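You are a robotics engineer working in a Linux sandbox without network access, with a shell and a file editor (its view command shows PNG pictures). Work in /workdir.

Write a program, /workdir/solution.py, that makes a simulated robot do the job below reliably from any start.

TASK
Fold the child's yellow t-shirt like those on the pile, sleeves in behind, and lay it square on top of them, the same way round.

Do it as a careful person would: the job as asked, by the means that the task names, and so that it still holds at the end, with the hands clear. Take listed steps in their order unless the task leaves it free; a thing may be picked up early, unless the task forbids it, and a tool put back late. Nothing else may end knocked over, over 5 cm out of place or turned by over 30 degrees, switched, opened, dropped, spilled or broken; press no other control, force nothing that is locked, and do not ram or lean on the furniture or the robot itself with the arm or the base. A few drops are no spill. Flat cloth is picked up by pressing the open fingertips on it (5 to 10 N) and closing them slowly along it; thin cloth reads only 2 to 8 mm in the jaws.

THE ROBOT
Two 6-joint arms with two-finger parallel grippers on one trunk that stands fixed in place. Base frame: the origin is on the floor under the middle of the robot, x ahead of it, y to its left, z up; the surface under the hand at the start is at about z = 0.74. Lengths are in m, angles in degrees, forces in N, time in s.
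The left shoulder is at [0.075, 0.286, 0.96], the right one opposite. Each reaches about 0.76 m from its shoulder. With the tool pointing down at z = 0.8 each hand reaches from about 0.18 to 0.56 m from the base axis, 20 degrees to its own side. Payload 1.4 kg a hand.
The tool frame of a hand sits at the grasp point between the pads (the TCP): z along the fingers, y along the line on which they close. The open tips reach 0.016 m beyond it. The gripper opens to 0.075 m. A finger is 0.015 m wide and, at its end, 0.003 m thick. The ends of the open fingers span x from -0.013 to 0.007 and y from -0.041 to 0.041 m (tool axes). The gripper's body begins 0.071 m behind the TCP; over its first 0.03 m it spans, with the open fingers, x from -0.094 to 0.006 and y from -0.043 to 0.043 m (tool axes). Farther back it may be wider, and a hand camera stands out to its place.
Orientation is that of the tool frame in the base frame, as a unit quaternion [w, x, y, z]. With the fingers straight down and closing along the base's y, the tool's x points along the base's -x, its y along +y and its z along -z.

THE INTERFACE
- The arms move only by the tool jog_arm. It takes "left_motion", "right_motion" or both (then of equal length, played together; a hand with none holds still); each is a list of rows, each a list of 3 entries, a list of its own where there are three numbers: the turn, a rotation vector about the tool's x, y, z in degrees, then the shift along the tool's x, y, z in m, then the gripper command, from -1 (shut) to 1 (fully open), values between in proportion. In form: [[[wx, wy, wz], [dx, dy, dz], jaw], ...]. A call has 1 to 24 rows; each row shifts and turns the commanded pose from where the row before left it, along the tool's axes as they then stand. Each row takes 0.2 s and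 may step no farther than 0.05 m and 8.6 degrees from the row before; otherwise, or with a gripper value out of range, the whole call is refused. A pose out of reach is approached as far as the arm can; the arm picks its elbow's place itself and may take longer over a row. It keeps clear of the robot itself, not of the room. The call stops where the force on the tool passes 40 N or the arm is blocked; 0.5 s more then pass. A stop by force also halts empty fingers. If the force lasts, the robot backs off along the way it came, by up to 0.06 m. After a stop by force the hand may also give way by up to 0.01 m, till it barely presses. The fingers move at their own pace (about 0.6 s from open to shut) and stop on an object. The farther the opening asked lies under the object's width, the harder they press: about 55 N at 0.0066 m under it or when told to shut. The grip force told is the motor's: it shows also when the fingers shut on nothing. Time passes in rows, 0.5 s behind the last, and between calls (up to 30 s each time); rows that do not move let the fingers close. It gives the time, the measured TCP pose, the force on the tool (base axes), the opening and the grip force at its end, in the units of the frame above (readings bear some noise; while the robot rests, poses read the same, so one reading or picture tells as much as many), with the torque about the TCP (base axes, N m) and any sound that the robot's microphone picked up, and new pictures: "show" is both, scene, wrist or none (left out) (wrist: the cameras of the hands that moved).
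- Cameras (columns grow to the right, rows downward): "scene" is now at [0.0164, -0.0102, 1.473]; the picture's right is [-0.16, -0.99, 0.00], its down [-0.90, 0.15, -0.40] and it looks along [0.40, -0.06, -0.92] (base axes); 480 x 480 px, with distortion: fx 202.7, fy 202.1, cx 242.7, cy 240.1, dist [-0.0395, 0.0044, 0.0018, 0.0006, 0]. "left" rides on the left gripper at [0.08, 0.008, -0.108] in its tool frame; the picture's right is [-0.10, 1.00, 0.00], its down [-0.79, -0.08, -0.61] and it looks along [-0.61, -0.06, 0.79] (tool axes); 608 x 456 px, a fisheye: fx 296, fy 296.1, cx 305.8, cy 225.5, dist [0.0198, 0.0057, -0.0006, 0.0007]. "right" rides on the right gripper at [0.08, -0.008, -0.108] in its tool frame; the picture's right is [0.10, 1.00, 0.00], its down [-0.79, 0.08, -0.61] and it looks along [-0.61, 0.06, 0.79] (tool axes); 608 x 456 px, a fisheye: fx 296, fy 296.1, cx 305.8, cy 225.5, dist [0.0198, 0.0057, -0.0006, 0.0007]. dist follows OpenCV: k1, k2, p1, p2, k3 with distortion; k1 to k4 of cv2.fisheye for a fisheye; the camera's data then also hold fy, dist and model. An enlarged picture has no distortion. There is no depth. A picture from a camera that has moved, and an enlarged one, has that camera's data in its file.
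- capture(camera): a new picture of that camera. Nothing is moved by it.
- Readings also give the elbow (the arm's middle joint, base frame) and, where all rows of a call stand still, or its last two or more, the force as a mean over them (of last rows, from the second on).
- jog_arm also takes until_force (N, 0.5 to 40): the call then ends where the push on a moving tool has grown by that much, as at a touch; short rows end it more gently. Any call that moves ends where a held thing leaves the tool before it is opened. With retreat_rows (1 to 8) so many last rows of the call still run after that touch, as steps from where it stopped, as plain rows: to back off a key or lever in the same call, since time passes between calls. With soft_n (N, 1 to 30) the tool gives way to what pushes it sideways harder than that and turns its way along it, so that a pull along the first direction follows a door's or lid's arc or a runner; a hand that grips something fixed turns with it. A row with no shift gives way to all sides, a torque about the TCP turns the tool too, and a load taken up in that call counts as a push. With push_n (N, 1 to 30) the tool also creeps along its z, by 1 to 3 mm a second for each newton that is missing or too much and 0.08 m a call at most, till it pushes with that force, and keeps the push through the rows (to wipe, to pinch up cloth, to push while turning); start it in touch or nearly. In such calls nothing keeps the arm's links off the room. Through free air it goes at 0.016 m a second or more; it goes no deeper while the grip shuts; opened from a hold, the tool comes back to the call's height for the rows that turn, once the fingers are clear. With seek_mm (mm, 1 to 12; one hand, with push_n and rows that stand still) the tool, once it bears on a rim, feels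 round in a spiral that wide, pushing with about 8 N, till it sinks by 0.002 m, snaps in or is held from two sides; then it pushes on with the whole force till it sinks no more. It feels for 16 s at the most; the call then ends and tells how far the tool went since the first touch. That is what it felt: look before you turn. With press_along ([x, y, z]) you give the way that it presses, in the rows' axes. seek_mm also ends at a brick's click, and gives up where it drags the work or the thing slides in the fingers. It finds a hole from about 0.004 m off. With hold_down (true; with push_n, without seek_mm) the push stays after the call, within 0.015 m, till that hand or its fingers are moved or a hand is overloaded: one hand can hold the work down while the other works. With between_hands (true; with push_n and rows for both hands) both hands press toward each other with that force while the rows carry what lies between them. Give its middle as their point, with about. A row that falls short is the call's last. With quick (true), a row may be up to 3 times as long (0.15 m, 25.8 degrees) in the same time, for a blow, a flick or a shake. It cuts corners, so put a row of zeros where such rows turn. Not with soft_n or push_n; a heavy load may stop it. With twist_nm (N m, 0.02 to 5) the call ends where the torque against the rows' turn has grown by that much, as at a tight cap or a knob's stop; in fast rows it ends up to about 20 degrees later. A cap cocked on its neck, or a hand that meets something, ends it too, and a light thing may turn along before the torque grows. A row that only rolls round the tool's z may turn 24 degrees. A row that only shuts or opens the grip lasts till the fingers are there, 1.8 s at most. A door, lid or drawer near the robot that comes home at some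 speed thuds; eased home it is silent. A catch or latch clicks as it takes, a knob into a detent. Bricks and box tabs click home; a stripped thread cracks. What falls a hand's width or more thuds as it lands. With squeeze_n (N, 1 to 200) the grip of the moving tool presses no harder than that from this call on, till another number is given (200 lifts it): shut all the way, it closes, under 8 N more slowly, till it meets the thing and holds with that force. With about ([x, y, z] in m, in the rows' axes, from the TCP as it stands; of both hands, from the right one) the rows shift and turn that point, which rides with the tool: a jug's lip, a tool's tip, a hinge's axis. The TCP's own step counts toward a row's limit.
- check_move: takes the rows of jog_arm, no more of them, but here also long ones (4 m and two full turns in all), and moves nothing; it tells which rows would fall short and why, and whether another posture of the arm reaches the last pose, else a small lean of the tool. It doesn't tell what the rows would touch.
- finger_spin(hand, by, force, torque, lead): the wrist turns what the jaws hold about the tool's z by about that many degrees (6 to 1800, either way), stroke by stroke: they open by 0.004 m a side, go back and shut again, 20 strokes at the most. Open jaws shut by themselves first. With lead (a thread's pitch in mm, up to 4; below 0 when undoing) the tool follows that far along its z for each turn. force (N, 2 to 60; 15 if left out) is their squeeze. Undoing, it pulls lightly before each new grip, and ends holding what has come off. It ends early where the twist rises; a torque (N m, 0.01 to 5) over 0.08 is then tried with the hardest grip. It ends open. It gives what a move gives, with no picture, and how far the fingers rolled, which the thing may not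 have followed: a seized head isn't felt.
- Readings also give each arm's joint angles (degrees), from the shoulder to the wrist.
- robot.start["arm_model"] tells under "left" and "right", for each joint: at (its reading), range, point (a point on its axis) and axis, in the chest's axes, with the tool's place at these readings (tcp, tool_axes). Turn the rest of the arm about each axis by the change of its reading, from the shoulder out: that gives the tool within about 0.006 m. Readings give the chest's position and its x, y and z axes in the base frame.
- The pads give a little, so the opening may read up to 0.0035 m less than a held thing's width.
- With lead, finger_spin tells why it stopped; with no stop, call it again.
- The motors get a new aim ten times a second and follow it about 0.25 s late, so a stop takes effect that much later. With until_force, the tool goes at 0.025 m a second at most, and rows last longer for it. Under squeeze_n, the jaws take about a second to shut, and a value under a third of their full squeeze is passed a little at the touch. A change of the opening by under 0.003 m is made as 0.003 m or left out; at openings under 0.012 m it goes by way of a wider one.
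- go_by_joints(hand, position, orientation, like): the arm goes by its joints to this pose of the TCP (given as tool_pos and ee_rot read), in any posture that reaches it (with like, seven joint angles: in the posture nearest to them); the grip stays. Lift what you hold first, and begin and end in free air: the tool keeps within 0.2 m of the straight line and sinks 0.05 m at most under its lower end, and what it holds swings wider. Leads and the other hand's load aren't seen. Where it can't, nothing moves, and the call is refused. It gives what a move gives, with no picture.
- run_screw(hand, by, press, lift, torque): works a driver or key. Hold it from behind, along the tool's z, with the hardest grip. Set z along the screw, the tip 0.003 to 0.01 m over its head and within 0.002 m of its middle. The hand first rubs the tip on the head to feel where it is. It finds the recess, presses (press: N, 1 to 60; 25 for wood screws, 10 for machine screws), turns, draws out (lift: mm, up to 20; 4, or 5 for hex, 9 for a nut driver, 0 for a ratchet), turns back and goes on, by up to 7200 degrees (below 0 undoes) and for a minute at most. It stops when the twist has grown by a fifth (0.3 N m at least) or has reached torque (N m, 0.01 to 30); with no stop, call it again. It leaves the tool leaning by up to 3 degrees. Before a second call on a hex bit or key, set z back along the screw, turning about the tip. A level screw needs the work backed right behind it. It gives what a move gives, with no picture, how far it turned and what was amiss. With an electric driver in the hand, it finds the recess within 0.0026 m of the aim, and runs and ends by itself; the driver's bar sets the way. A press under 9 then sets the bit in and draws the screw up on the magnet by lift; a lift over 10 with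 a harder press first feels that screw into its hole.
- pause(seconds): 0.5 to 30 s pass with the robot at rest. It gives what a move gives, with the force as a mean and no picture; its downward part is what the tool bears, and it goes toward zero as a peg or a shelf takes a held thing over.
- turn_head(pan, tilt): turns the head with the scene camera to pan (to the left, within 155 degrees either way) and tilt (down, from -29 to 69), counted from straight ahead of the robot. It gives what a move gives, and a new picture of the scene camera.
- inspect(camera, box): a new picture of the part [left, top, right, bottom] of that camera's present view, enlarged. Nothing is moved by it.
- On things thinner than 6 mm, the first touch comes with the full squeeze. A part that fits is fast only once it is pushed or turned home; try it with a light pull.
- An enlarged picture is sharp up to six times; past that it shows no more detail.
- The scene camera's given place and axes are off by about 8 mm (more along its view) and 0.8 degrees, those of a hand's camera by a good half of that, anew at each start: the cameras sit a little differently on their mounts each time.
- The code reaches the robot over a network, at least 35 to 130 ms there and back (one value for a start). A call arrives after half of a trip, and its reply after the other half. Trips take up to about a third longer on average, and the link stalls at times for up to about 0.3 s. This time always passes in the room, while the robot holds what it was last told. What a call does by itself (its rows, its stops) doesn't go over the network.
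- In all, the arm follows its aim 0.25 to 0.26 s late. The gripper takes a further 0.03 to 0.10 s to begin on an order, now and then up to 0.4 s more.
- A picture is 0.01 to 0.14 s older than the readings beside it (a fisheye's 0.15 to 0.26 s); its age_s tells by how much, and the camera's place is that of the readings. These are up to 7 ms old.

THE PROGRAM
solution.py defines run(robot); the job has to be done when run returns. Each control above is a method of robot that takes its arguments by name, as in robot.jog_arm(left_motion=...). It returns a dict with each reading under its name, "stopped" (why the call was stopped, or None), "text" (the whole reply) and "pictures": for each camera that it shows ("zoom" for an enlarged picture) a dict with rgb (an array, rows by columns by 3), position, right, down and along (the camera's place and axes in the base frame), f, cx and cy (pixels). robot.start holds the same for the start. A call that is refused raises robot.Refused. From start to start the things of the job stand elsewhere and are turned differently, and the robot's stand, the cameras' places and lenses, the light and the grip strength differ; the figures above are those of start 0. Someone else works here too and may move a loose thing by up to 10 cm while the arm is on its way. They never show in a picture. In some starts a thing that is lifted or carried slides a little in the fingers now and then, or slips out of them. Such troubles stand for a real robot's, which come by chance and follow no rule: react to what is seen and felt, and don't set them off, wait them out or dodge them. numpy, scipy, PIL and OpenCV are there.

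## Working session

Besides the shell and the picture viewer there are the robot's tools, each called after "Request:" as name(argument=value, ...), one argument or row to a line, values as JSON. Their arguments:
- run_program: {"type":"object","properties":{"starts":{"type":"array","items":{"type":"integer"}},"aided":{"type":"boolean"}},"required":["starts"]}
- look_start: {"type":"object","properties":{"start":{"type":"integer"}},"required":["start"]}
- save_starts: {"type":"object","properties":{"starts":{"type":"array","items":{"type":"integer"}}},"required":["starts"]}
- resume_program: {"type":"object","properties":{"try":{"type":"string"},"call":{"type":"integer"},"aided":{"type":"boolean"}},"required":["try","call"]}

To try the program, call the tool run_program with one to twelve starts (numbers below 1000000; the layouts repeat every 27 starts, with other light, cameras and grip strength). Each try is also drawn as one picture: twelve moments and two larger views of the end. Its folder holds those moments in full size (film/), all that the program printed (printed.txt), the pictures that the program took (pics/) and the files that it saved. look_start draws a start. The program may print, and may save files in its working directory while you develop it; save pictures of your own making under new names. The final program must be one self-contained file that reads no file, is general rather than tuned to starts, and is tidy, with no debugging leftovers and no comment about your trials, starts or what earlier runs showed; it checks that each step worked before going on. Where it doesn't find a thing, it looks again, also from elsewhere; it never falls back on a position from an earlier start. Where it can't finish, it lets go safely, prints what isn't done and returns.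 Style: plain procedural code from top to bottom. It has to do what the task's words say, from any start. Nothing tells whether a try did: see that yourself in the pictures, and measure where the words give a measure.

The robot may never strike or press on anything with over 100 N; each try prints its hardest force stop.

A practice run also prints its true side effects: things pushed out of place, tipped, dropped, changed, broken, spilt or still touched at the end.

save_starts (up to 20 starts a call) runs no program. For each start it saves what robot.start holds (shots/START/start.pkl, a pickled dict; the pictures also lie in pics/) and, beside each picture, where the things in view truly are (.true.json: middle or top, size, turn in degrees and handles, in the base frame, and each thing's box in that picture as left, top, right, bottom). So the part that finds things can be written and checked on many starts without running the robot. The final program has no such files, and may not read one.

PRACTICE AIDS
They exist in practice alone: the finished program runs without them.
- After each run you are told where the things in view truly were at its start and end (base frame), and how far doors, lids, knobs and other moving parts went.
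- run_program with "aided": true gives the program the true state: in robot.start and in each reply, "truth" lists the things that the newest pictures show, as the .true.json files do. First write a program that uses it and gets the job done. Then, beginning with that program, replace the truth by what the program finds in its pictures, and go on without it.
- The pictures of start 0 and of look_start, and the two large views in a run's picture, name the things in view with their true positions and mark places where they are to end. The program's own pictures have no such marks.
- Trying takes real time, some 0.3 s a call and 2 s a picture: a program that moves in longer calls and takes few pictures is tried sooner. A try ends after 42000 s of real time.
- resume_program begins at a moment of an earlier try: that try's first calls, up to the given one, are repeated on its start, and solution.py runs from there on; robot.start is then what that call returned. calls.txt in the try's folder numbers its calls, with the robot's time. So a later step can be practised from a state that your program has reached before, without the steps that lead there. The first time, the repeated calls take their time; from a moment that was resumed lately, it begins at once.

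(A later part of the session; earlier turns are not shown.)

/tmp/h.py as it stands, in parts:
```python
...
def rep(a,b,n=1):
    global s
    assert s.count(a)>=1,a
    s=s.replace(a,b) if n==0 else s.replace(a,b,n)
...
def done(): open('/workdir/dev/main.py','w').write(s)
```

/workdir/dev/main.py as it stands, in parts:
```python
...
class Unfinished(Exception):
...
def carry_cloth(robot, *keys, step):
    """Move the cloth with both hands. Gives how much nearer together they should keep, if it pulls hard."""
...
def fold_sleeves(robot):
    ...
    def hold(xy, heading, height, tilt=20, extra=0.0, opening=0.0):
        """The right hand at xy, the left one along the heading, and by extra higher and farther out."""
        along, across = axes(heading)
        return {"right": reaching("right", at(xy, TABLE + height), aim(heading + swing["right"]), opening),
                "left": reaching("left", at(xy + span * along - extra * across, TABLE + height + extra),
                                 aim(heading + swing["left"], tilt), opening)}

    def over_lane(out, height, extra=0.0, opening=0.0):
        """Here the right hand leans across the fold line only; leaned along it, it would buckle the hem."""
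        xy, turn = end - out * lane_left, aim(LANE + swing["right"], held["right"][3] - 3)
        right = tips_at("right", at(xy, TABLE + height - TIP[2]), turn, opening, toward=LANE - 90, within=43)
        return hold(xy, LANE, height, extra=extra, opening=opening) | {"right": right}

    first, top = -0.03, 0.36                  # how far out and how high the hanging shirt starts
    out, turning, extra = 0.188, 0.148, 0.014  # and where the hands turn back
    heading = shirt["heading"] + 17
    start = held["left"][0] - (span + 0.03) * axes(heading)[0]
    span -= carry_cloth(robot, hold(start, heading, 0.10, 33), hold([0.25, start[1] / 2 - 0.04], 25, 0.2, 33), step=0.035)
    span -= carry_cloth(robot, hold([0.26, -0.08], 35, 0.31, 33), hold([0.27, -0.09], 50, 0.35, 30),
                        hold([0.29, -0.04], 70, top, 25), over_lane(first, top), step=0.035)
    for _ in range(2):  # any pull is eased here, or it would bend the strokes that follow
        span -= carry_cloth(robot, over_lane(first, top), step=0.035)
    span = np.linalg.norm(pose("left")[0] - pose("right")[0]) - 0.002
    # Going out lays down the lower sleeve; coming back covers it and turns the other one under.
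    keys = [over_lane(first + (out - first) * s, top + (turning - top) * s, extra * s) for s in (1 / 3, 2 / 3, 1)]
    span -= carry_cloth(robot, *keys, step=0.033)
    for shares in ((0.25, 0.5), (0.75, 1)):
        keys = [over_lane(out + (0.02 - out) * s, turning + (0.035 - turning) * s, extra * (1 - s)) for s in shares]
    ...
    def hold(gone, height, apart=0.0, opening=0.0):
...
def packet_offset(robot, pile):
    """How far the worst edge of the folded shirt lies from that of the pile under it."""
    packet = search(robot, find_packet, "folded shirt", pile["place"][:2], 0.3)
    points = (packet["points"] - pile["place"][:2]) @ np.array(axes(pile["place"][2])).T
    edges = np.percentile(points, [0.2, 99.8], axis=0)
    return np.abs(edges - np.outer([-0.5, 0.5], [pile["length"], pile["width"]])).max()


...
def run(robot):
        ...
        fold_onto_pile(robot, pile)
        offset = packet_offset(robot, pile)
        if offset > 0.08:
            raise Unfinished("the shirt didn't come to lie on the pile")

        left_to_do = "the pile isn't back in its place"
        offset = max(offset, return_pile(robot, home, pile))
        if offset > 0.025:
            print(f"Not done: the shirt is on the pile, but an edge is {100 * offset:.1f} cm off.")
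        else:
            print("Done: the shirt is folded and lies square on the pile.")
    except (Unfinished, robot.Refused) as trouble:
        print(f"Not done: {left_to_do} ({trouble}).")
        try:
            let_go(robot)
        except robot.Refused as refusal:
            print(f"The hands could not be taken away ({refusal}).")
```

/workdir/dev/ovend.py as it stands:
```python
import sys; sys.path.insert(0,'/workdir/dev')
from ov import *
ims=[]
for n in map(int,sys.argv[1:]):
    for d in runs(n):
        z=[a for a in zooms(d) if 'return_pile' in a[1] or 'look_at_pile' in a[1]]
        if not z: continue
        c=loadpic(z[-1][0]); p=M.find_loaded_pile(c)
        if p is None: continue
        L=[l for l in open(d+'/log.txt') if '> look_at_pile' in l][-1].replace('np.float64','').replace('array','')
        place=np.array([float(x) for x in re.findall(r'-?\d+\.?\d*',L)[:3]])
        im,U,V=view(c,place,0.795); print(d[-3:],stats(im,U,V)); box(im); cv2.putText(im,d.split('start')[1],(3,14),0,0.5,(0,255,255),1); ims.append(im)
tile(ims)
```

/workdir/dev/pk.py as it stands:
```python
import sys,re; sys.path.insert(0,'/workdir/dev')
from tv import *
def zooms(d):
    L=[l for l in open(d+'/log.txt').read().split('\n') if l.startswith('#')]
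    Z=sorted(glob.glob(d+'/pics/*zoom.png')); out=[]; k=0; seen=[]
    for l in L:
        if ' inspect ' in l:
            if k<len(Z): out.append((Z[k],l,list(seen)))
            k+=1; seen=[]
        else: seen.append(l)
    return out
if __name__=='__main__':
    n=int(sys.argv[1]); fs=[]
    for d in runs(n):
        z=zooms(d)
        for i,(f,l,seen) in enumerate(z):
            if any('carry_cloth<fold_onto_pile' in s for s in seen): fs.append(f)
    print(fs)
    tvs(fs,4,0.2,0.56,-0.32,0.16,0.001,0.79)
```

```bash
cd /workdir; cat dev/h.py; cat dev/wrap.py; sed -n 1,80p dev/ov.py; cat dev/g15.py
```

```text
s=open('/workdir/dev/main.py').read()
def rep(a,b,n=1):
    global s
    assert s.count(a)>=1,a
    s=s.replace(a,b) if n==0 else s.replace(a,b,n)
def between(a,b,new):
    global s
    i=s.index(a); j=s.index(b,i); s=s[:i]+new+s[j:]
def done(): open('/workdir/dev/main.py','w').write(s)


# ---- dev wrapper
import sys, time, traceback
np.set_printoptions(precision=3, suppress=True, linewidth=200)
T0 = time.time()
def note(*a):
    with open('log.txt', 'a') as f: print(*a, file=f)
class Proxy:
    def __init__(s, r): s.r = r; s.start = r.start; s.Refused = r.Refused; s.n = 0
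    def __getattr__(s, name):
        def call(**k):
            f = sys._getframe(1); names = []
            while f and f.f_code.co_name != 'run': names.append(f.f_code.co_name); f = f.f_back
            names = [a for a in names if a not in ('jog', 'try_move', 'move', '<dictcomp>', 'w')]
            before = {h: pose(h) for h in HANDS}
            r = getattr(s.r, name)(**k); s.n += 1
            t = f"#{s.n} {name} {'<'.join(names[:3])} t={r.get('time_s')} real={time.time()-T0:.0f}" + (f" STOP={r['stopped']}" if r.get('stopped') else '')
            if name == 'pause': t += ''.join(f"\n     {h[0]} p={np.array(r[h+'_tool_pos'])} F={r[h+'_force']} q={r[h+'_joint angles']} rot={r[h+'_ee_rot']}" for h in HANDS)
            if name == 'jog_arm':
                for h in HANDS:
                    if h + '_motion' not in k: continue
                    p, R = before[h]
                    for w, d, j in k[h + '_motion']: p = p + R @ d; R = R @ Rotation.from_rotvec(w, degrees=True).as_matrix()
                    q = np.array(r[h + '_tool_pos'])
                    t += f"\n     {h[0]} p={q} e={((q-p)*1000).round()} rot={np.degrees(Rotation.from_matrix(Rotation.from_quat(np.roll(r[h+'_ee_rot'],-1)).as_matrix()@R.T).as_rotvec()).round()} F={r[h+'_force']} w={r[h+'_grip_width']*1000:.1f}"
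                if 'short' in r['text']: t += '\n     TEXT ' + ' | '.join(l for l in r['text'].split('\n') if 'short' in l)[:300]
            note(t); return r
        return call
def spy(name, show):
    f = globals()[name]
    def w(*a, **k):
        r = f(*a, **k); note('   >', name, show(r, a)); return r
    globals()[name] = w
brief = lambda r, a: r and {k: np.round(v, 3).tolist() for k, v in r.items() if k not in ('edges', 'points', 'levels', 'colour', 'motif')}
for _n in ('find_shirt', 'find_strip', 'find_pile', 'find_loaded_pile'): spy(_n, brief)
spy('hand_error', lambda r, a: (a[1], 'ok' if r else 'BAD', r and ((r[0]*1000).round(), np.degrees(Rotation.from_matrix(r[1]).as_rotvec()).round(1))))
def _pp(r, a):
    size, pile, way, face, offset, length = a[1:7]; f = way[1][:, 2]
    now['last'] = pile['place'].copy(), face, offset, length
    return r, f"{way[0][0]}{'w' if way[2] else ''}({np.degrees(np.arcsin(f[0])):.0f},{np.degrees(np.arcsin(f[1])):.0f})@{face:.0f}/{offset*100:.0f}/{length*100:.1f}"
spy('push_pile', _pp)
def _lp(r, a):
    if 'last' not in now: return r['place']
    p, face, off, L = now.pop('last'); want = slid(p, face, off, L); e = r['place'] - want
    return r['place'], 'err n,t,deg', (np.array(axes(want[2] + face)) @ e[:2] * 1000).round(), round(e[2], 1)
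spy('look_at_pile', _lp)
spy('packet_offset', lambda r, a: round(r, 3))
spy('return_pile', lambda r, a: round(r, 3))
job = run
def run(robot):
    robot = Proxy(robot)
    try: job(robot)
    except Exception as e:
        note('FAIL', traceback.format_exc()[-900:]); print('FAIL', e)
    try: look(robot, (0.42, -0.35), 0.45)
    except Exception: pass
    note('END', now['time_s'], round(time.time() - T0))
spy('trailing', lambda r, a: round(r, 4))
spy('carry_cloth', lambda r, a: round(r, 4))
import sys,re; sys.path.insert(0,'/workdir/dev')
from pk import *
import main as M
def view(c,place,z,half=(0.17,0.15),res=0.001):
    a,b=M.axes(place[2]); U,V=np.meshgrid(np.arange(half[0],-half[0],-res),np.arange(half[1],-half[1],-res),indexing='ij')
    P=np.asarray(place[:2])+U[...,None]*a+V[...,None]*b
    uv=project(c,np.dstack([P,np.full(U.shape,z)])).astype(np.float32)
    return cv2.remap(c['rgb'],uv[...,0],uv[...,1],cv2.INTER_LINEAR),U,V
def box(im,half=(0.17,0.15),res=0.001):
    for L,W,col in((0.1145,0.0945,(0,255,255)),(0.1395,0.1195,(255,255,255))):
        p=lambda u,v:(int((half[1]-v)/res),int((half[0]-u)/res))
        m=np.zeros(im.shape[:2],np.uint8); cv2.rectangle(m,p(L,W),p(-L,-W),1,1); m[::2,::2]=0; im[m>0]=col
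def stats(im,U,V):
    try: return stats0(im,U,V)
    except Exception: return 'n/a'
def stats0(im,U,V):
    m=M.colours({'rgb':im}); y=M.largest(m['yellow']); u,v=U[y],V[y]
    band=lambda u0:np.percentile(v[abs(u-u0)<0.008],[99.5,0.5])*1000
    ub=lambda v0:u[abs(v-v0)<0.008].min()*1000
    ap=M.largest(M.largest(y,hull=True)&m['red'])
    return f"u {u.min()*1000:.0f}..{u.max()*1000:.0f} v {v.max()*1000:.0f}..{v.min()*1000:.0f} L {np.ptp(u)*1000:.0f} W {np.ptp(v)*1000:.0f} fold l/r {ub(0.06):.0f} {ub(-0.06):.0f} sides@fold {band(-0.08).round()} @sh {band(0.06).round()} apple v {V[ap].mean()*1000:.0f}"
def tile(ims,cols=6):
    rows=[np.hstack(ims[i:i+cols]) for i in range(0,len(ims),cols)]; W=rows[0].shape[1]
    save('/tmp/a.png',np.vstack([np.pad(r,((0,0),(0,W-r.shape[1]),(0,0))) for r in rows]))
if __name__=='__main__':
  ims=[]
  for n in map(int,sys.argv[1:]):
    for d in runs(n):
        z=zooms(d); k=[i for i,(f,l,seen) in enumerate(z) if 'packet_offset' in l or ('search<fold_onto_pile' in l)]
        if not k: continue
        k=k[0]; before=[a for a in z[:k] if 'look_at_pile' in a[1]][-1]; pile=M.find_pile(loadpic(before[0])); strip=M.find_strip(loadpic([a for a in z[:k] if 'look_at_strip' in a[1]][-1][0]))
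        im,U,V=view(loadpic(z[k][0]),pile['place'],0.795); a,b=M.axes(pile['place'][2]); s=strip['hem']-pile['place'][:2]
        print(d[-3:],f"strip hd {strip['heading']-pile['place'][2]:+.0f} hem u {s@a*1000:.0f} v {s@b*1000:+.0f} |",stats(im,U,V))
        box(im); cv2.putText(im,d.split('start')[1],(3,14),0,0.5,(0,255,255),1); ims.append(im)
  tile(ims)
import sys; sys.path.insert(0,'/workdir/dev')
from ov import *
num=lambda l:[float(x) for x in re.findall(r'-?\d+\.?\d*',l)]
ims=[]
for n in map(int,sys.argv[1:]):
  for d in runs(n):
    z=zooms(d); b=[x for x in z if 'look_at_strip' in x[1]]; k=[i for i,(f,l,seen) in enumerate(z) if 'packet_offset' in l]
    if not k: continue
    s=M.find_strip(loadpic(b[-1][0])); A,B=M.axes(s['heading']); u,v=(s['points']-s['hem'])@A,(s['points']-s['hem'])@B
    vs=np.linspace(-0.05,0.05,9); hem=np.polyfit(vs,[u[abs(v-x)<0.005].min() for x in vs],1)[0]
    tips=[(v[m][u[m]>u[m].max()-0.003].mean(),u[m].max()) for m in (v>0.02,v<-0.02)]
    col=(tips[0][1]-tips[1][1])/(tips[0][0]-tips[1][0])
    L=open(d+'/log.txt').read().split('\n'); he=[i for i,l in enumerate(L) if 'hand_error<take<take_middle' in l][-2:]
    sh={L[i+1].split("'")[1][0]:np.array(num(L[i+1])[:2])/1000 for i in he}
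    pi=[i for i,l in enumerate(L) if 'pinch<take<take_middle' in l and 'set_jaws' not in l]; g={}; e={}
    for a,b2 in zip(pi[1::3],pi[2::3]):
        for j in (1,2):
            if L[a+j].startswith('     ') and L[a+j].split()[0] in 'lr': g[L[a+j].split()[0]]=np.array(num(L[a+j])[:2])
            if L[b2+j].startswith('     ') and L[b2+j].split()[0] in 'lr': e[L[b2+j].split()[0]]=np.array(num(L[b2+j])[:2])
    st=((g['r']+sh['r'])-(g['l']+sh['l']))@A+0.0135; slide=((e['r']-g['r'])-(e['l']-g['l']))@A
    print(n,d.split('start')[1],f"hem skew {-np.degrees(hem):+5.1f} collar {-np.degrees(col):+5.1f} stagger {st*1000:3.0f} slide {slide*1000:+3.0f} tries {len(pi)//3} shifts l {(sh['l']*1000).round()} r {(sh['r']*1000).round()}")
    before=[a for a in z[:k[0]] if 'look_at_pile' in a[1]][-1]; pile=M.find_pile(loadpic(before[0]))
    im,U,V=view(loadpic(z[k[0]][0]),pile['place'],0.795); box(im); cv2.putText(im,f"{n}:"+d.split('start')[1],(3,14),0,0.5,(0,255,255),1); ims.append(im)
tile(ims)
```

```bash
cd /workdir; python3 dev/g15.py 048
```

```text
48 648 hem skew  +2.2 collar  +2.6 stagger  15 slide +17 tries 1 shifts l [  8. -13.] r [-0. 18.]
48 650 hem skew +14.5 collar  +5.4 stagger  25 slide  +7 tries 2 shifts l [-20.  -1.] r [  4. -12.]
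48 652 hem skew  +5.3 collar  +2.0 stagger  13 slide +15 tries 2 shifts l [ 15. -11.] r [13.  4.]
48 654 hem skew  +5.0 collar  +5.3 stagger  14 slide +15 tries 1 shifts l [ 1. -3.] r [2. 8.]
48 655 hem skew  +5.4 collar  -2.4 stagger  20 slide  +6 tries 1 shifts l [20.  5.] r [30.  0.]
48 656 hem skew +11.1 collar  +7.6 stagger  16 slide +12 tries 1 shifts l [10.  1.] r [2. 7.]
48 657 hem skew  +5.8 collar  +7.3 stagger  15 slide +12 tries 1 shifts l [-7. -6.] r [2. 9.]
48 660 hem skew  +6.4 collar  -3.5 stagger  20 slide +12 tries 1 shifts l [-11.  -1.] r [-2. -8.]
48 663 hem skew  +8.7 collar  +1.1 stagger  20 slide  +9 tries 1 shifts l [-2. -7.] r [ 12. -13.]
48 665 hem skew  +4.5 collar  +2.1 stagger  15 slide +12 tries 1 shifts l [-4. -9.] r [-0.  4.]
48 666 hem skew  +8.9 collar  +0.2 stagger  26 slide +17 tries 1 shifts l [-7. -3.] r [  3. -15.]
48 671 hem skew +12.4 collar  +6.7 stagger  26 slide  +5 tries 1 shifts l [15. 21.] r [ 20. -20.]
```

View /tmp/a.png

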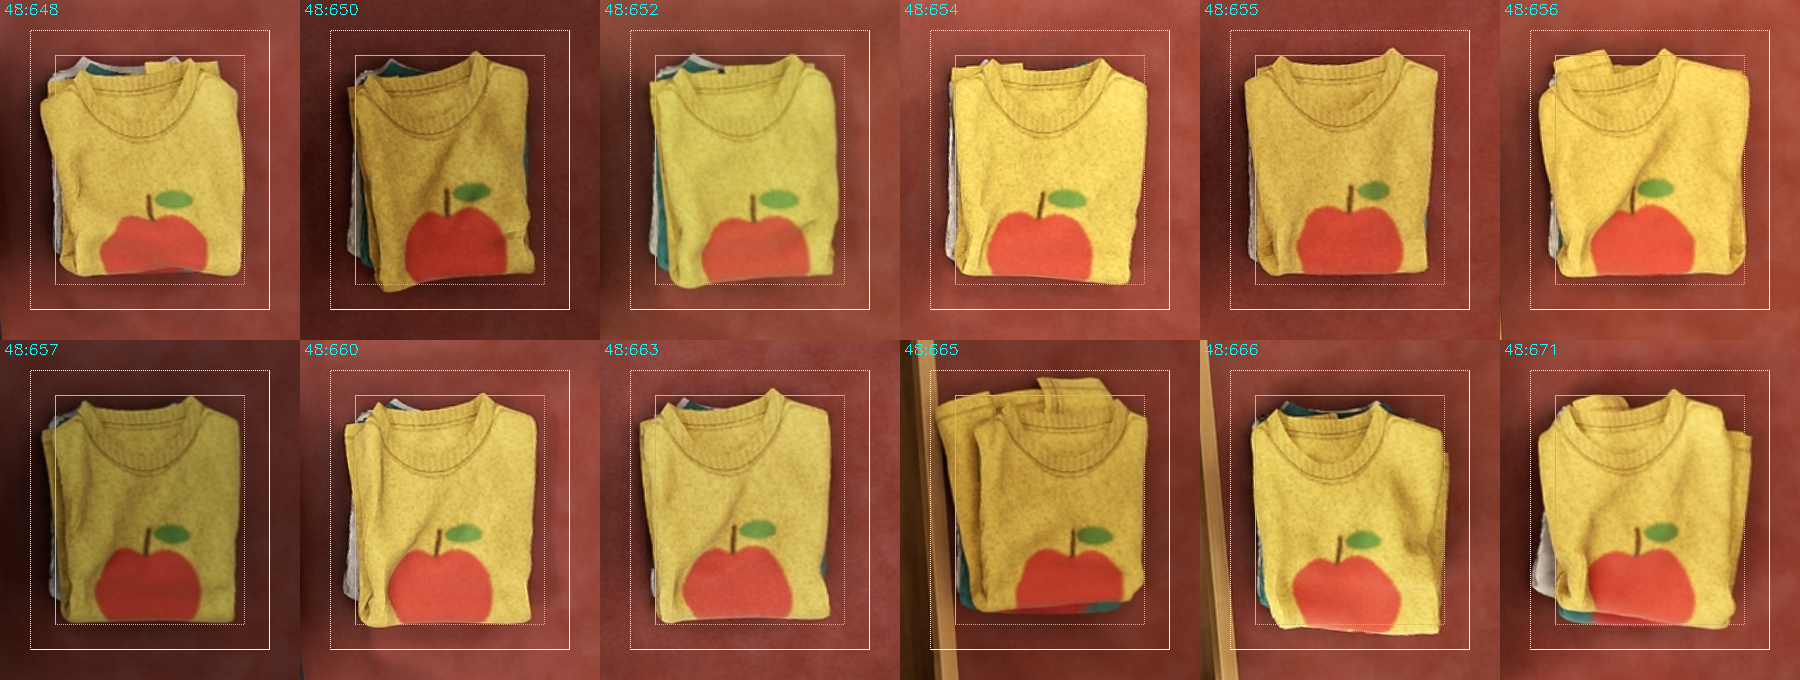

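```bash
cd /workdir; cat > /tmp/e.py <<'EOF'
exec(open('/workdir/dev/h.py').read())
rep('''    first, top = -0.03, 0.36                  # how far out and how high the hanging shirt starts
    out, turning, extra = 0.188, 0.148, 0.014  # and where the hands turn back
''','''    first, top = -0.03, 0.36                   # how far out and how high the hanging shirt starts
    out, turning, extra = 0.187, 0.147, 0.008  # and where the hands turn back
''')
rep('''    span -= carry_cloth(robot, hold(start, heading, 0.10, 33), hold([0.25, start[1] / 2 - 0.04], 25, 0.2, 33), step=0.035)
''','''    span -= carry_cloth(robot, hold(start, heading, 0.10, 33),
                        hold([0.25, start[1] / 2 - 0.04], 25, 0.2, 33), step=0.035)
''')
rep('''    """How far the worst edge of the folded shirt lies from that of the pile under it."""
''','''    """The most by which the folded shirt differs from the pile under it, in an edge or in size."""
''')
rep('''    edges = np.percentile(points, [0.2, 99.8], axis=0)
    return np.abs(edges - np.outer([-0.5, 0.5], [pile["length"], pile["width"]])).max()
''','''    low, high = np.percentile(points, [0.2, 99.8], axis=0) - np.outer([-0.5, 0.5], [pile["length"], pile["width"]])
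    return np.abs([low, high, high - low]).max()
''')
rep('''but an edge is {100 * offset:.1f} cm off.''','''but differs from it by {100 * offset:.1f} cm.''')
done()
EOF
python3 /tmp/e.py; awk 'length>120' dev/main.py; cp dev/main.py dev/main_049.py; cat dev/main.py dev/wrap.py > solution.py; python3 dev/dry2.py 0 4 -e 2>&1 | tail -8; grep -h "packet_offset\|return_pile " runs/048_*/log.txt | grep '>' | paste - - ; grep -h "find_pile" runs/048_start665/log.txt | tail -1
```

```text
Done: the shirt is folded and lies square on the pile.
0 [ 0.41 -0.52] 10 t 247 bad 0  7
Done: the shirt is folded and lies square on the pile.
4 [ 0.42 -0.44] -15 t 224 bad 0  6
   > packet_offset 0.015	   > return_pile 0.01
   > packet_offset 0.011	   > return_pile 0.006
   > packet_offset 0.009	   > return_pile 0.021
   > packet_offset 0.005	   > return_pile 0.011
   > packet_offset 0.011	   > return_pile 0.015
   > packet_offset 0.015	   > return_pile 0.006
   > packet_offset 0.013	   > return_pile 0.002
   > packet_offset 0.01	   > return_pile 0.003
   > packet_offset 0.014	   > return_pile 0.005
   > packet_offset 0.022	   > return_pile 0.008
   > packet_offset 0.009	   > return_pile 0.002
   > packet_offset 0.015	   > return_pile 0.012
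   > find_pile {'place': [0.343, -0.168, 85.451], 'length': 0.229, 'width': 0.188}
```

Request:
run_program(
  starts=[676,678,680,685,686,688,691,696,697,699,700,701],
)

```text
start 676: the program ran to its end; ended at 340 s after 166 calls; force stops 0; side effects: none; picture: runs/049_start676/film.png
truly, at the start (base frame, m): yellow t-shirt middle [0.452, 0.035, 0.742], its own corners (two of the hem, then the upper outer ends) [[0.225, 0.208, 0.742], [0.216, -0.125, 0.742], [0.559, -0.22, 0.743], [0.574, 0.284, 0.743]], the middle of its top edge [0.655, 0.029, 0.742], 100% lying open; folded teal t-shirt middle [0.369, -0.397, 0.771], turned -93.0 degrees; folded white t-shirt middle [0.379, -0.397, 0.75], turned -96.0 degrees
truly, at the end (base frame, m): yellow t-shirt middle [0.348, -0.403, 0.796], its own corners (two of the hem, then the upper outer ends) [[0.451, -0.358, 0.785], [0.441, -0.399, 0.792], [0.381, -0.337, 0.793], [0.375, -0.466, 0.796]], the middle of its top edge [0.458, -0.374, 0.786], 25% lying open; folded teal t-shirt middle [0.359, -0.403, 0.771], turned -85.0 degrees; folded white t-shirt middle [0.368, -0.399, 0.75], turned -88.0 degrees
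Done: the shirt is folded and lies square on the pile.

start 678: the program ran to its end; ended at 373 s after 178 calls; force stops 0; side effects: none; picture: runs/049_start678/film.png
truly, at the start (base frame, m): yellow t-shirt middle [0.488, -0.017, 0.742], its own corners (two of the hem, then the upper outer ends) [[0.255, 0.147, 0.742], [0.258, -0.186, 0.742], [0.605, -0.268, 0.743], [0.6, 0.237, 0.743]], the middle of its top edge [0.691, -0.015, 0.742], 100% lying open; folded teal t-shirt middle [0.354, -0.462, 0.771], turned -87.0 degrees; folded white t-shirt middle [0.365, -0.457, 0.75], turned -90.0 degrees
truly, at the end (base frame, m): yellow t-shirt middle [0.341, -0.454, 0.795], its own corners (two of the hem, then the upper outer ends) [[0.451, -0.428, 0.794], [0.453, -0.468, 0.792], [0.348, -0.393, 0.79], [0.365, -0.513, 0.808]], the middle of its top edge [0.447, -0.438, 0.796], 26% lying open; folded teal t-shirt middle [0.346, -0.455, 0.771], turned -83.0 degrees; folded white t-shirt middle [0.355, -0.449, 0.75], turned -85.0 degrees
Done: the shirt is folded and lies square on the pile.

start 680: the program ran to its end; ended at 423 s after 203 calls; force stops 0; side effects: none; picture: runs/049_start680/film.png
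truly, at the start (base frame, m): yellow t-shirt middle [0.438, -0.013, 0.742], its own corners (two of the hem, then the upper outer ends) [[0.196, 0.137, 0.742], [0.219, -0.195, 0.742], [0.57, -0.256, 0.743], [0.535, 0.247, 0.743]], the middle of its top edge [0.64, 0.002, 0.742], 100% lying open; folded teal t-shirt middle [0.441, -0.393, 0.771], turned -65.0 degrees; folded white t-shirt middle [0.448, -0.387, 0.75], turned -68.0 degrees
truly, at the end (base frame, m): yellow t-shirt middle [0.458, -0.392, 0.796], its own corners (two of the hem, then the upper outer ends) [[0.571, -0.343, 0.789], [0.569, -0.368, 0.792], [0.47, -0.318, 0.788], [0.487, -0.444, 0.799]], the middle of its top edge [0.548, -0.354, 0.797], 26% lying open
Done: the shirt is folded and lies square on the pile.

start 685: the program ran to its end; ended at 464 s after 217 calls; force stops 0; side effects: none; picture: runs/049_start685/film.png
truly, at the start (base frame, m): yellow t-shirt middle [0.556, 0.097, 0.742], its own corners (two of the hem, then the upper outer ends) [[0.318, 0.254, 0.742], [0.331, -0.078, 0.742], [0.681, -0.15, 0.743], [0.66, 0.354, 0.742]], the middle of its top edge [0.759, 0.105, 0.742], 100% lying open; folded teal t-shirt middle [0.553, -0.329, 0.771], turned -111.0 degrees
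truly, at the end (base frame, m): yellow t-shirt middle [0.529, -0.31, 0.793], its own corners (two of the hem, then the upper outer ends) [[0.643, -0.357, 0.794], [0.585, -0.399, 0.79], [0.596, -0.302, 0.792], [0.522, -0.379, 0.8]], the middle of its top edge [0.625, -0.356, 0.797], 28% lying open
Done: the shirt is folded and lies square on the pile.

start 686: the program ran to its end; ended at 403 s after 190 calls; force stops 0; side effects: none; picture: runs/049_start686/film.png
truly, at the start (base frame, m): yellow t-shirt middle [0.444, -0.122, 0.742], its own corners (two of the hem, then the upper outer ends) [[0.21, 0.041, 0.742], [0.215, -0.292, 0.742], [0.562, -0.373, 0.743], [0.555, 0.132, 0.743]], the middle of its top edge [0.647, -0.119, 0.742], 100% lying open; folded teal t-shirt middle [0.414, -0.578, 0.771], turned -70.0 degrees; folded white t-shirt middle [0.423, -0.569, 0.75], turned -72.0 degrees
truly, at the end (base frame, m): yellow t-shirt middle [0.393, -0.576, 0.795], its own corners (two of the hem, then the upper outer ends) [[0.473, -0.516, 0.793], [0.496, -0.532, 0.789], [0.42, -0.497, 0.791], [0.439, -0.627, 0.795]], the middle of its top edge [0.495, -0.539, 0.794], 25% lying open; folded teal t-shirt middle [0.406, -0.586, 0.771], turned -67.0 degrees; folded white t-shirt middle [0.41, -0.585, 0.75], turned -69.0 degrees
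Done: the shirt is folded and lies square on the pile.

start 688: the program ran to its end; ended at 369 s after 176 calls; force stops 0; side effects: tee pile was pushed out of place; picture: runs/049_start688/film.png
truly, at the start (base frame, m): yellow t-shirt middle [0.511, -0.014, 0.742], its own corners (two of the hem, then the upper outer ends) [[0.284, 0.158, 0.742], [0.275, -0.174, 0.742], [0.618, -0.269, 0.742], [0.632, 0.235, 0.743]], the middle of its top edge [0.714, -0.02, 0.742], 100% lying open; folded teal t-shirt middle [0.418, -0.441, 0.771], turned -101.0 degrees; folded white t-shirt middle [0.428, -0.443, 0.75], turned -104.0 degrees
truly, at the end (base frame, m): yellow t-shirt middle [0.39, -0.439, 0.794], its own corners (two of the hem, then the upper outer ends) [[0.521, -0.436, 0.795], [0.501, -0.5, 0.789], [0.447, -0.399, 0.791], [0.399, -0.501, 0.8]], the middle of its top edge [0.484, -0.451, 0.795], 27% lying open; folded teal t-shirt middle [0.39, -0.444, 0.771], turned -105.0 degrees; folded white t-shirt middle [0.368, -0.433, 0.75], turned -90.0 degrees
Done: the shirt is folded and lies square on the pile.

start 691: the program ran to its end; ended at 403 s after 195 calls; force stops 0; side effects: none; picture: runs/049_start691/film.png
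truly, at the start (base frame, m): yellow t-shirt middle [0.496, -0.105, 0.742], its own corners (two of the hem, then the upper outer ends) [[0.265, 0.063, 0.742], [0.264, -0.27, 0.742], [0.609, -0.358, 0.743], [0.612, 0.147, 0.743]], the middle of its top edge [0.699, -0.106, 0.742], 100% lying open; folded teal t-shirt middle [0.443, -0.538, 0.771], turned -94.0 degrees; folded white t-shirt middle [0.453, -0.539, 0.75], turned -97.0 degrees
truly, at the end (base frame, m): yellow t-shirt middle [0.408, -0.51, 0.793], its own corners (two of the hem, then the upper outer ends) [[0.526, -0.476, 0.788], [0.512, -0.555, 0.791], [0.452, -0.467, 0.791], [0.431, -0.578, 0.797]], the middle of its top edge [0.513, -0.533, 0.792], 27% lying open; folded teal t-shirt middle [0.415, -0.53, 0.771], turned -97.0 degrees; folded white t-shirt middle [0.423, -0.528, 0.75], turned -96.0 degrees
Done: the shirt is folded and lies square on the pile.

start 696: the program ran to its end; ended at 328 s after 163 calls; force stops 0; side effects: none; picture: runs/049_start696/film.png
truly, at the start (base frame, m): yellow t-shirt middle [0.421, -0.021, 0.742], its own corners (two of the hem, then the upper outer ends) [[0.18, 0.13, 0.742], [0.201, -0.202, 0.742], [0.552, -0.266, 0.743], [0.52, 0.238, 0.743]], the middle of its top edge [0.624, -0.009, 0.742], 100% lying open; folded teal t-shirt middle [0.333, -0.38, 0.771], turned -83.0 degrees; folded white t-shirt middle [0.345, -0.372, 0.75], turned -86.0 degrees
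truly, at the end (base frame, m): yellow t-shirt middle [0.308, -0.394, 0.795], its own corners (two of the hem, then the upper outer ends) [[0.409, -0.375, 0.79], [0.407, -0.418, 0.789], [0.358, -0.33, 0.792], [0.337, -0.459, 0.796]], the middle of its top edge [0.418, -0.375, 0.789], 26% lying open; folded teal t-shirt middle [0.324, -0.399, 0.771], turned -85.0 degrees; folded white t-shirt middle [0.328, -0.388, 0.75], turned -87.0 degrees
Done: the shirt is folded and lies square on the pile.

start 697: the program ran to its end; ended at 376 s after 179 calls; force stops 0; side effects: none; picture: runs/049_start697/film.png
truly, at the start (base frame, m): yellow t-shirt middle [0.446, -0.074, 0.742], its own corners (two of the hem, then the upper outer ends) [[0.223, 0.103, 0.742], [0.207, -0.229, 0.742], [0.548, -0.332, 0.743], [0.573, 0.172, 0.743]], the middle of its top edge [0.649, -0.084, 0.742], 100% lying open; folded teal t-shirt middle [0.365, -0.42, 0.771], turned -113.0 degrees; folded white t-shirt middle [0.374, -0.415, 0.75], turned -116.0 degrees
truly, at the end (base frame, m): yellow t-shirt middle [0.366, -0.414, 0.795], its own corners (two of the hem, then the upper outer ends) [[0.466, -0.456, 0.791], [0.456, -0.451, 0.794], [0.446, -0.401, 0.791], [0.346, -0.486, 0.799]], the middle of its top edge [0.445, -0.491, 0.795], 26% lying open; folded teal t-shirt middle [0.359, -0.411, 0.771], turned -124.0 degrees; folded white t-shirt middle [0.356, -0.406, 0.75], turned -125.0 degrees
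Done: the shirt is folded and lies square on the pile.

start 699: the program ran to its end; ended at 335 s after 159 calls; force stops 0; side effects: none; picture: runs/049_start699/film.png
truly, at the start (base frame, m): yellow t-shirt middle [0.409, -0.022, 0.742], its own corners (two of the hem, then the upper outer ends) [[0.174, 0.139, 0.742], [0.181, -0.194, 0.742], [0.529, -0.271, 0.743], [0.518, 0.233, 0.743]], the middle of its top edge [0.612, -0.017, 0.742], 100% lying open; folded teal t-shirt middle [0.411, -0.443, 0.771], turned -114.0 degrees; folded white t-shirt middle [0.42, -0.438, 0.75], turned -116.0 degrees
truly, at the end (base frame, m): yellow t-shirt middle [0.396, -0.429, 0.795], its own corners (two of the hem, then the upper outer ends) [[0.502, -0.471, 0.79], [0.482, -0.49, 0.791], [0.45, -0.402, 0.792], [0.38, -0.489, 0.795]], the middle of its top edge [0.475, -0.501, 0.795], 25% lying open; folded teal t-shirt middle [0.401, -0.427, 0.771], turned -126.0 degrees; folded white t-shirt middle [0.404, -0.426, 0.75], turned -126.0 degrees
Done: the shirt is folded and lies square on the pile.

start 700: the program ran to its end; ended at 432 s after 200 calls; force stops 0; side effects: none; picture: runs/049_start700/film.png
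truly, at the start (base frame, m): yellow t-shirt middle [0.449, 0.034, 0.742], its own corners (two of the hem, then the upper outer ends) [[0.224, 0.209, 0.742], [0.211, -0.124, 0.742], [0.554, -0.223, 0.743], [0.573, 0.281, 0.743]], the middle of its top edge [0.652, 0.026, 0.742], 100% lying open; folded teal t-shirt middle [0.377, -0.387, 0.771], turned -113.0 degrees; folded white t-shirt middle [0.386, -0.383, 0.75], turned -115.0 degrees
truly, at the end (base frame, m): yellow t-shirt middle [0.36, -0.403, 0.794], its own corners (two of the hem, then the upper outer ends) [[0.469, -0.445, 0.792], [0.436, -0.468, 0.792], [0.413, -0.378, 0.79], [0.344, -0.471, 0.798]], the middle of its top edge [0.464, -0.438, 0.797], 27% lying open; folded teal t-shirt middle [0.369, -0.403, 0.771], turned -115.0 degrees; folded white t-shirt middle [0.375, -0.392, 0.75], turned -122.0 degrees
Done: the shirt is folded and lies square on the pile.

start 701: the program ran to its end; ended at 374 s after 173 calls; force stops 0; side effects: none; picture: runs/049_start701/film.png
truly, at the start (base frame, m): yellow t-shirt middle [0.416, -0.076, 0.742], its own corners (two of the hem, then the upper outer ends) [[0.183, 0.088, 0.742], [0.186, -0.245, 0.742], [0.533, -0.327, 0.743], [0.528, 0.178, 0.743]], the middle of its top edge [0.619, -0.074, 0.742], 100% lying open; folded teal t-shirt middle [0.474, -0.469, 0.771], turned -115.0 degrees; folded white t-shirt middle [0.482, -0.465, 0.75], turned -118.0 degrees
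truly, at the end (base frame, m): yellow t-shirt middle [0.462, -0.445, 0.794], its own corners (two of the hem, then the upper outer ends) [[0.587, -0.466, 0.796], [0.553, -0.515, 0.791], [0.509, -0.407, 0.794], [0.451, -0.507, 0.796]], the middle of its top edge [0.567, -0.459, 0.798], 27% lying open; folded teal t-shirt middle [0.462, -0.449, 0.771], turned -112.0 degrees; folded white t-shirt middle [0.47, -0.451, 0.75], turned -105.0 degrees
Done: the shirt is folded and lies square on the pile.
```

```bash
cd /workdir; python3 dev/ovend.py 049; cp /tmp/a.png /tmp/end.png; python3 dev/ov.py 049; grep -A0 "   > \(push_pile\|look_at_pile\|packet_offset\|return_pile\|find_pile\|find_loaded\)" runs/049_start688/log.txt | grep -v '^--' | cut -c1-170
```

```text
676 u -123..109 v 98..-90 L 232 W 188 fold l/r -123 -112 sides@fold [ 76. -88.] @sh [ 95. -84.] apple v -10
678 u -105..116 v 100..-90 L 221 W 190 fold l/r -103 -104 sides@fold [ 89. -82.] @sh [ 97. -88.] apple v -2
680 u -94..128 v 94..-103 L 222 W 197 fold l/r -83 -94 sides@fold [ 85. -91.] @sh [ 92. -98.] apple v -6
685 u -119..118 v 90..-109 L 237 W 199 fold l/r -112 -119 sides@fold [ 87. -97.] @sh [  87. -108.] apple v 9
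686 u -116..109 v 119..-84 L 225 W 203 fold l/r -114 -115 sides@fold [108. -83.] @sh [118. -82.] apple v -1
688 u -111..123 v 102..-93 L 234 W 195 fold l/r -111 -92 sides@fold [ 75. -89.] @sh [100. -91.] apple v -13
691 u -119..109 v 128..-85 L 228 W 213 fold l/r -56 -112 sides@fold [121. -71.] @sh [126. -83.] apple v 20
696 u -127..102 v 99..-91 L 229 W 190 fold l/r -127 -124 sides@fold [ 92. -75.] @sh [ 98. -89.] apple v 5
697 u -108..135 v 88..-101 L 243 W 189 fold l/r -100 -108 sides@fold [ 81. -77.] @sh [ 87. -96.] apple v -5
699 u -125..119 v 83..-103 L 244 W 186 fold l/r -124 -118 sides@fold [ 72. -91.] @sh [  80. -101.] apple v -21
700 u -119..112 v 91..-104 L 231 W 195 fold l/r -108 -117 sides@fold [ 89. -81.] @sh [  85. -101.] apple v 11
701 u -113..120 v 101..-89 L 233 W 190 fold l/r -113 -101 sides@fold [ 80. -88.] @sh [100. -88.] apple v 4
676 strip hd -7 hem u 182 v -10 | u -122..121 v 94..-85 L 243 W 179 fold l/r -122 -113 sides@fold [ 78. -83.] @sh [ 92. -85.] apple v -3
678 strip hd +3 hem u 174 v +7 | u -105..113 v 97..-94 L 218 W 191 fold l/r -103 -105 sides@fold [ 87. -84.] @sh [ 96. -91.] apple v 1
680 strip hd +3 hem u 191 v -1 | u -101..129 v 87..-103 L 230 W 190 fold l/r -92 -101 sides@fold [ 80. -92.] @sh [ 86. -99.] apple v -4
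685 strip hd -5 hem u 181 v -10 | u -120..118 v 96..-103 L 238 W 199 fold l/r -106 -120 sides@fold [ 91. -86.] @sh [  94. -101.] apple v 9
686 strip hd -3 hem u 184 v -5 | u -113..115 v 108..-81 L 228 W 189 fold l/r -113 -112 sides@fold [ 94. -75.] @sh [106. -80.] apple v 4
688 strip hd -4 hem u 181 v -11 | u -109..124 v 102..-93 L 233 W 195 fold l/r -109 -99 sides@fold [ 81. -86.] @sh [100. -92.] apple v -4
691 strip hd +7 hem u 174 v +7 | u -116..108 v 121..-90 L 224 W 211 fold l/r -109 -116 sides@fold [110. -82.] @sh [115. -89.] apple v 7
696 strip hd -2 hem u 198 v -8 | u -124..113 v 99..-91 L 237 W 190 fold l/r -121 -124 sides@fold [ 91. -76.] @sh [ 98. -89.] apple v 8
697 strip hd -2 hem u 173 v +1 | u -107..127 v 95..-102 L 234 W 197 fold l/r -96 -107 sides@fold [ 85. -77.] @sh [ 89. -96.] apple v -4
699 strip hd +4 hem u 182 v +14 | u -116..112 v 84..-104 L 228 W 188 fold l/r -116 -64 sides@fold [ 75. -99.] @sh [  82. -102.] apple v -22
700 strip hd -2 hem u 197 v -1 | u -120..112 v 91..-103 L 232 W 194 fold l/r -102 -120 sides@fold [ 91. -82.] @sh [  87. -102.] apple v 9
701 strip hd -0 hem u 160 v +3 | u -105..117 v 105..-88 L 222 W 193 fold l/r -105 -104 sides@fold [ 84. -87.] @sh [103. -85.] apple v 4
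   > find_pile {'place': [0.41, -0.44, -10.379], 'length': 0.223, 'width': 0.19}
   > push_pile ('made', 'rw(4,-0)@90/0/12.3')
   > find_pile {'place': [0.433, -0.325, -9.152], 'length': 0.225, 'width': 0.192}
   > look_at_pile (array([ 0.433, -0.325, -9.152]), 'err n,t,deg', array([-6., -2.]), np.float64(1.2))
   > push_pile ('made', 'rw(4,-0)@90/-7/18.2')
   > find_pile {'place': [0.332, -0.181, 86.85], 'length': 0.229, 'width': 0.191}
   > look_at_pile (array([ 0.332, -0.181, 86.85 ]), 'err n,t,deg', array([ -0., -18.]), np.float64(4.5))
   > packet_offset 0.009
   > find_loaded_pile {'place': [0.334, -0.174, 88.893], 'length': 0.248, 'width': 0.207}
   > look_at_pile [ 0.334 -0.174 88.893]
   > find_loaded_pile {'place': [0.334, -0.174, 89.098], 'length': 0.247, 'width': 0.207}
   > look_at_pile [ 0.332 -0.181 87.055]
   > push_pile ('made', 'rw(10,-0)@180/-4/8.5')
   > find_loaded_pile {'place': [0.354, -0.246, 106.67], 'length': 0.25, 'width': 0.209}
   > look_at_pile (array([  0.353,  -0.254, 104.626]), 'err n,t,deg', array([-8., -5.]), np.float64(-5.6))
   > push_pile ('made', 'rw(10,-0)@180/1/11.0')
   > find_loaded_pile {'place': [0.37, -0.357, 100.479], 'length': 0.253, 'width': 0.208}
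   > look_at_pile (array([ 0.369, -0.365, 98.435]), 'err n,t,deg', array([ 1., -3.]), np.float64(-0.1))
   > push_pile ('made', 'rw(10,-0)@0/5/10.9')
   > find_loaded_pile {'place': [0.386, -0.254, 77.119], 'length': 0.249, 'width': 0.21}
   > look_at_pile (array([ 0.382, -0.261, 75.076]), 'err n,t,deg', array([-10.,  24.]), np.float64(18.3))
   > push_pile ('hindered', 'rw(10,-2)@0/5/5.3')
   > find_loaded_pile {'place': [0.416, -0.225, 63.712], 'length': 0.25, 'width': 0.209}
   > look_at_pile (array([ 0.41 , -0.23 , 61.669]), 'err n,t,deg', array([-11.,  -7.]), np.float64(6.7))
   > push_pile ('made', 'rw(10,-0)@90/7/3.8')
   > find_loaded_pile {'place': [0.39, -0.2, 31.029], 'length': 0.253, 'width': 0.207}
   > look_at_pile (array([ 0.383, -0.202, 28.985]), 'err n,t,deg', array([ 2., -3.]), np.float64(-13.6))
   > push_pile ('made', 'rw(10,-0)@270/3/15.2')
   > find_loaded_pile {'place': [0.424, -0.34, 1.771], 'length': 0.256, 'width': 0.207}
   > look_at_pile (array([ 0.417, -0.338, -0.272]), 'err n,t,deg', array([-11.,   4.]), np.float64(3.6))
   > push_pile ('made', 'rw(10,-0)@270/1/11.3')
   > find_loaded_pile {'place': [0.394, -0.446, -15.781], 'length': 0.257, 'width': 0.208}
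   > look_at_pile (array([  0.388,  -0.441, -17.824]), 'err n,t,deg', array([ -6., -21.]), np.float64(-9.4))
   > return_pile 0.01
```

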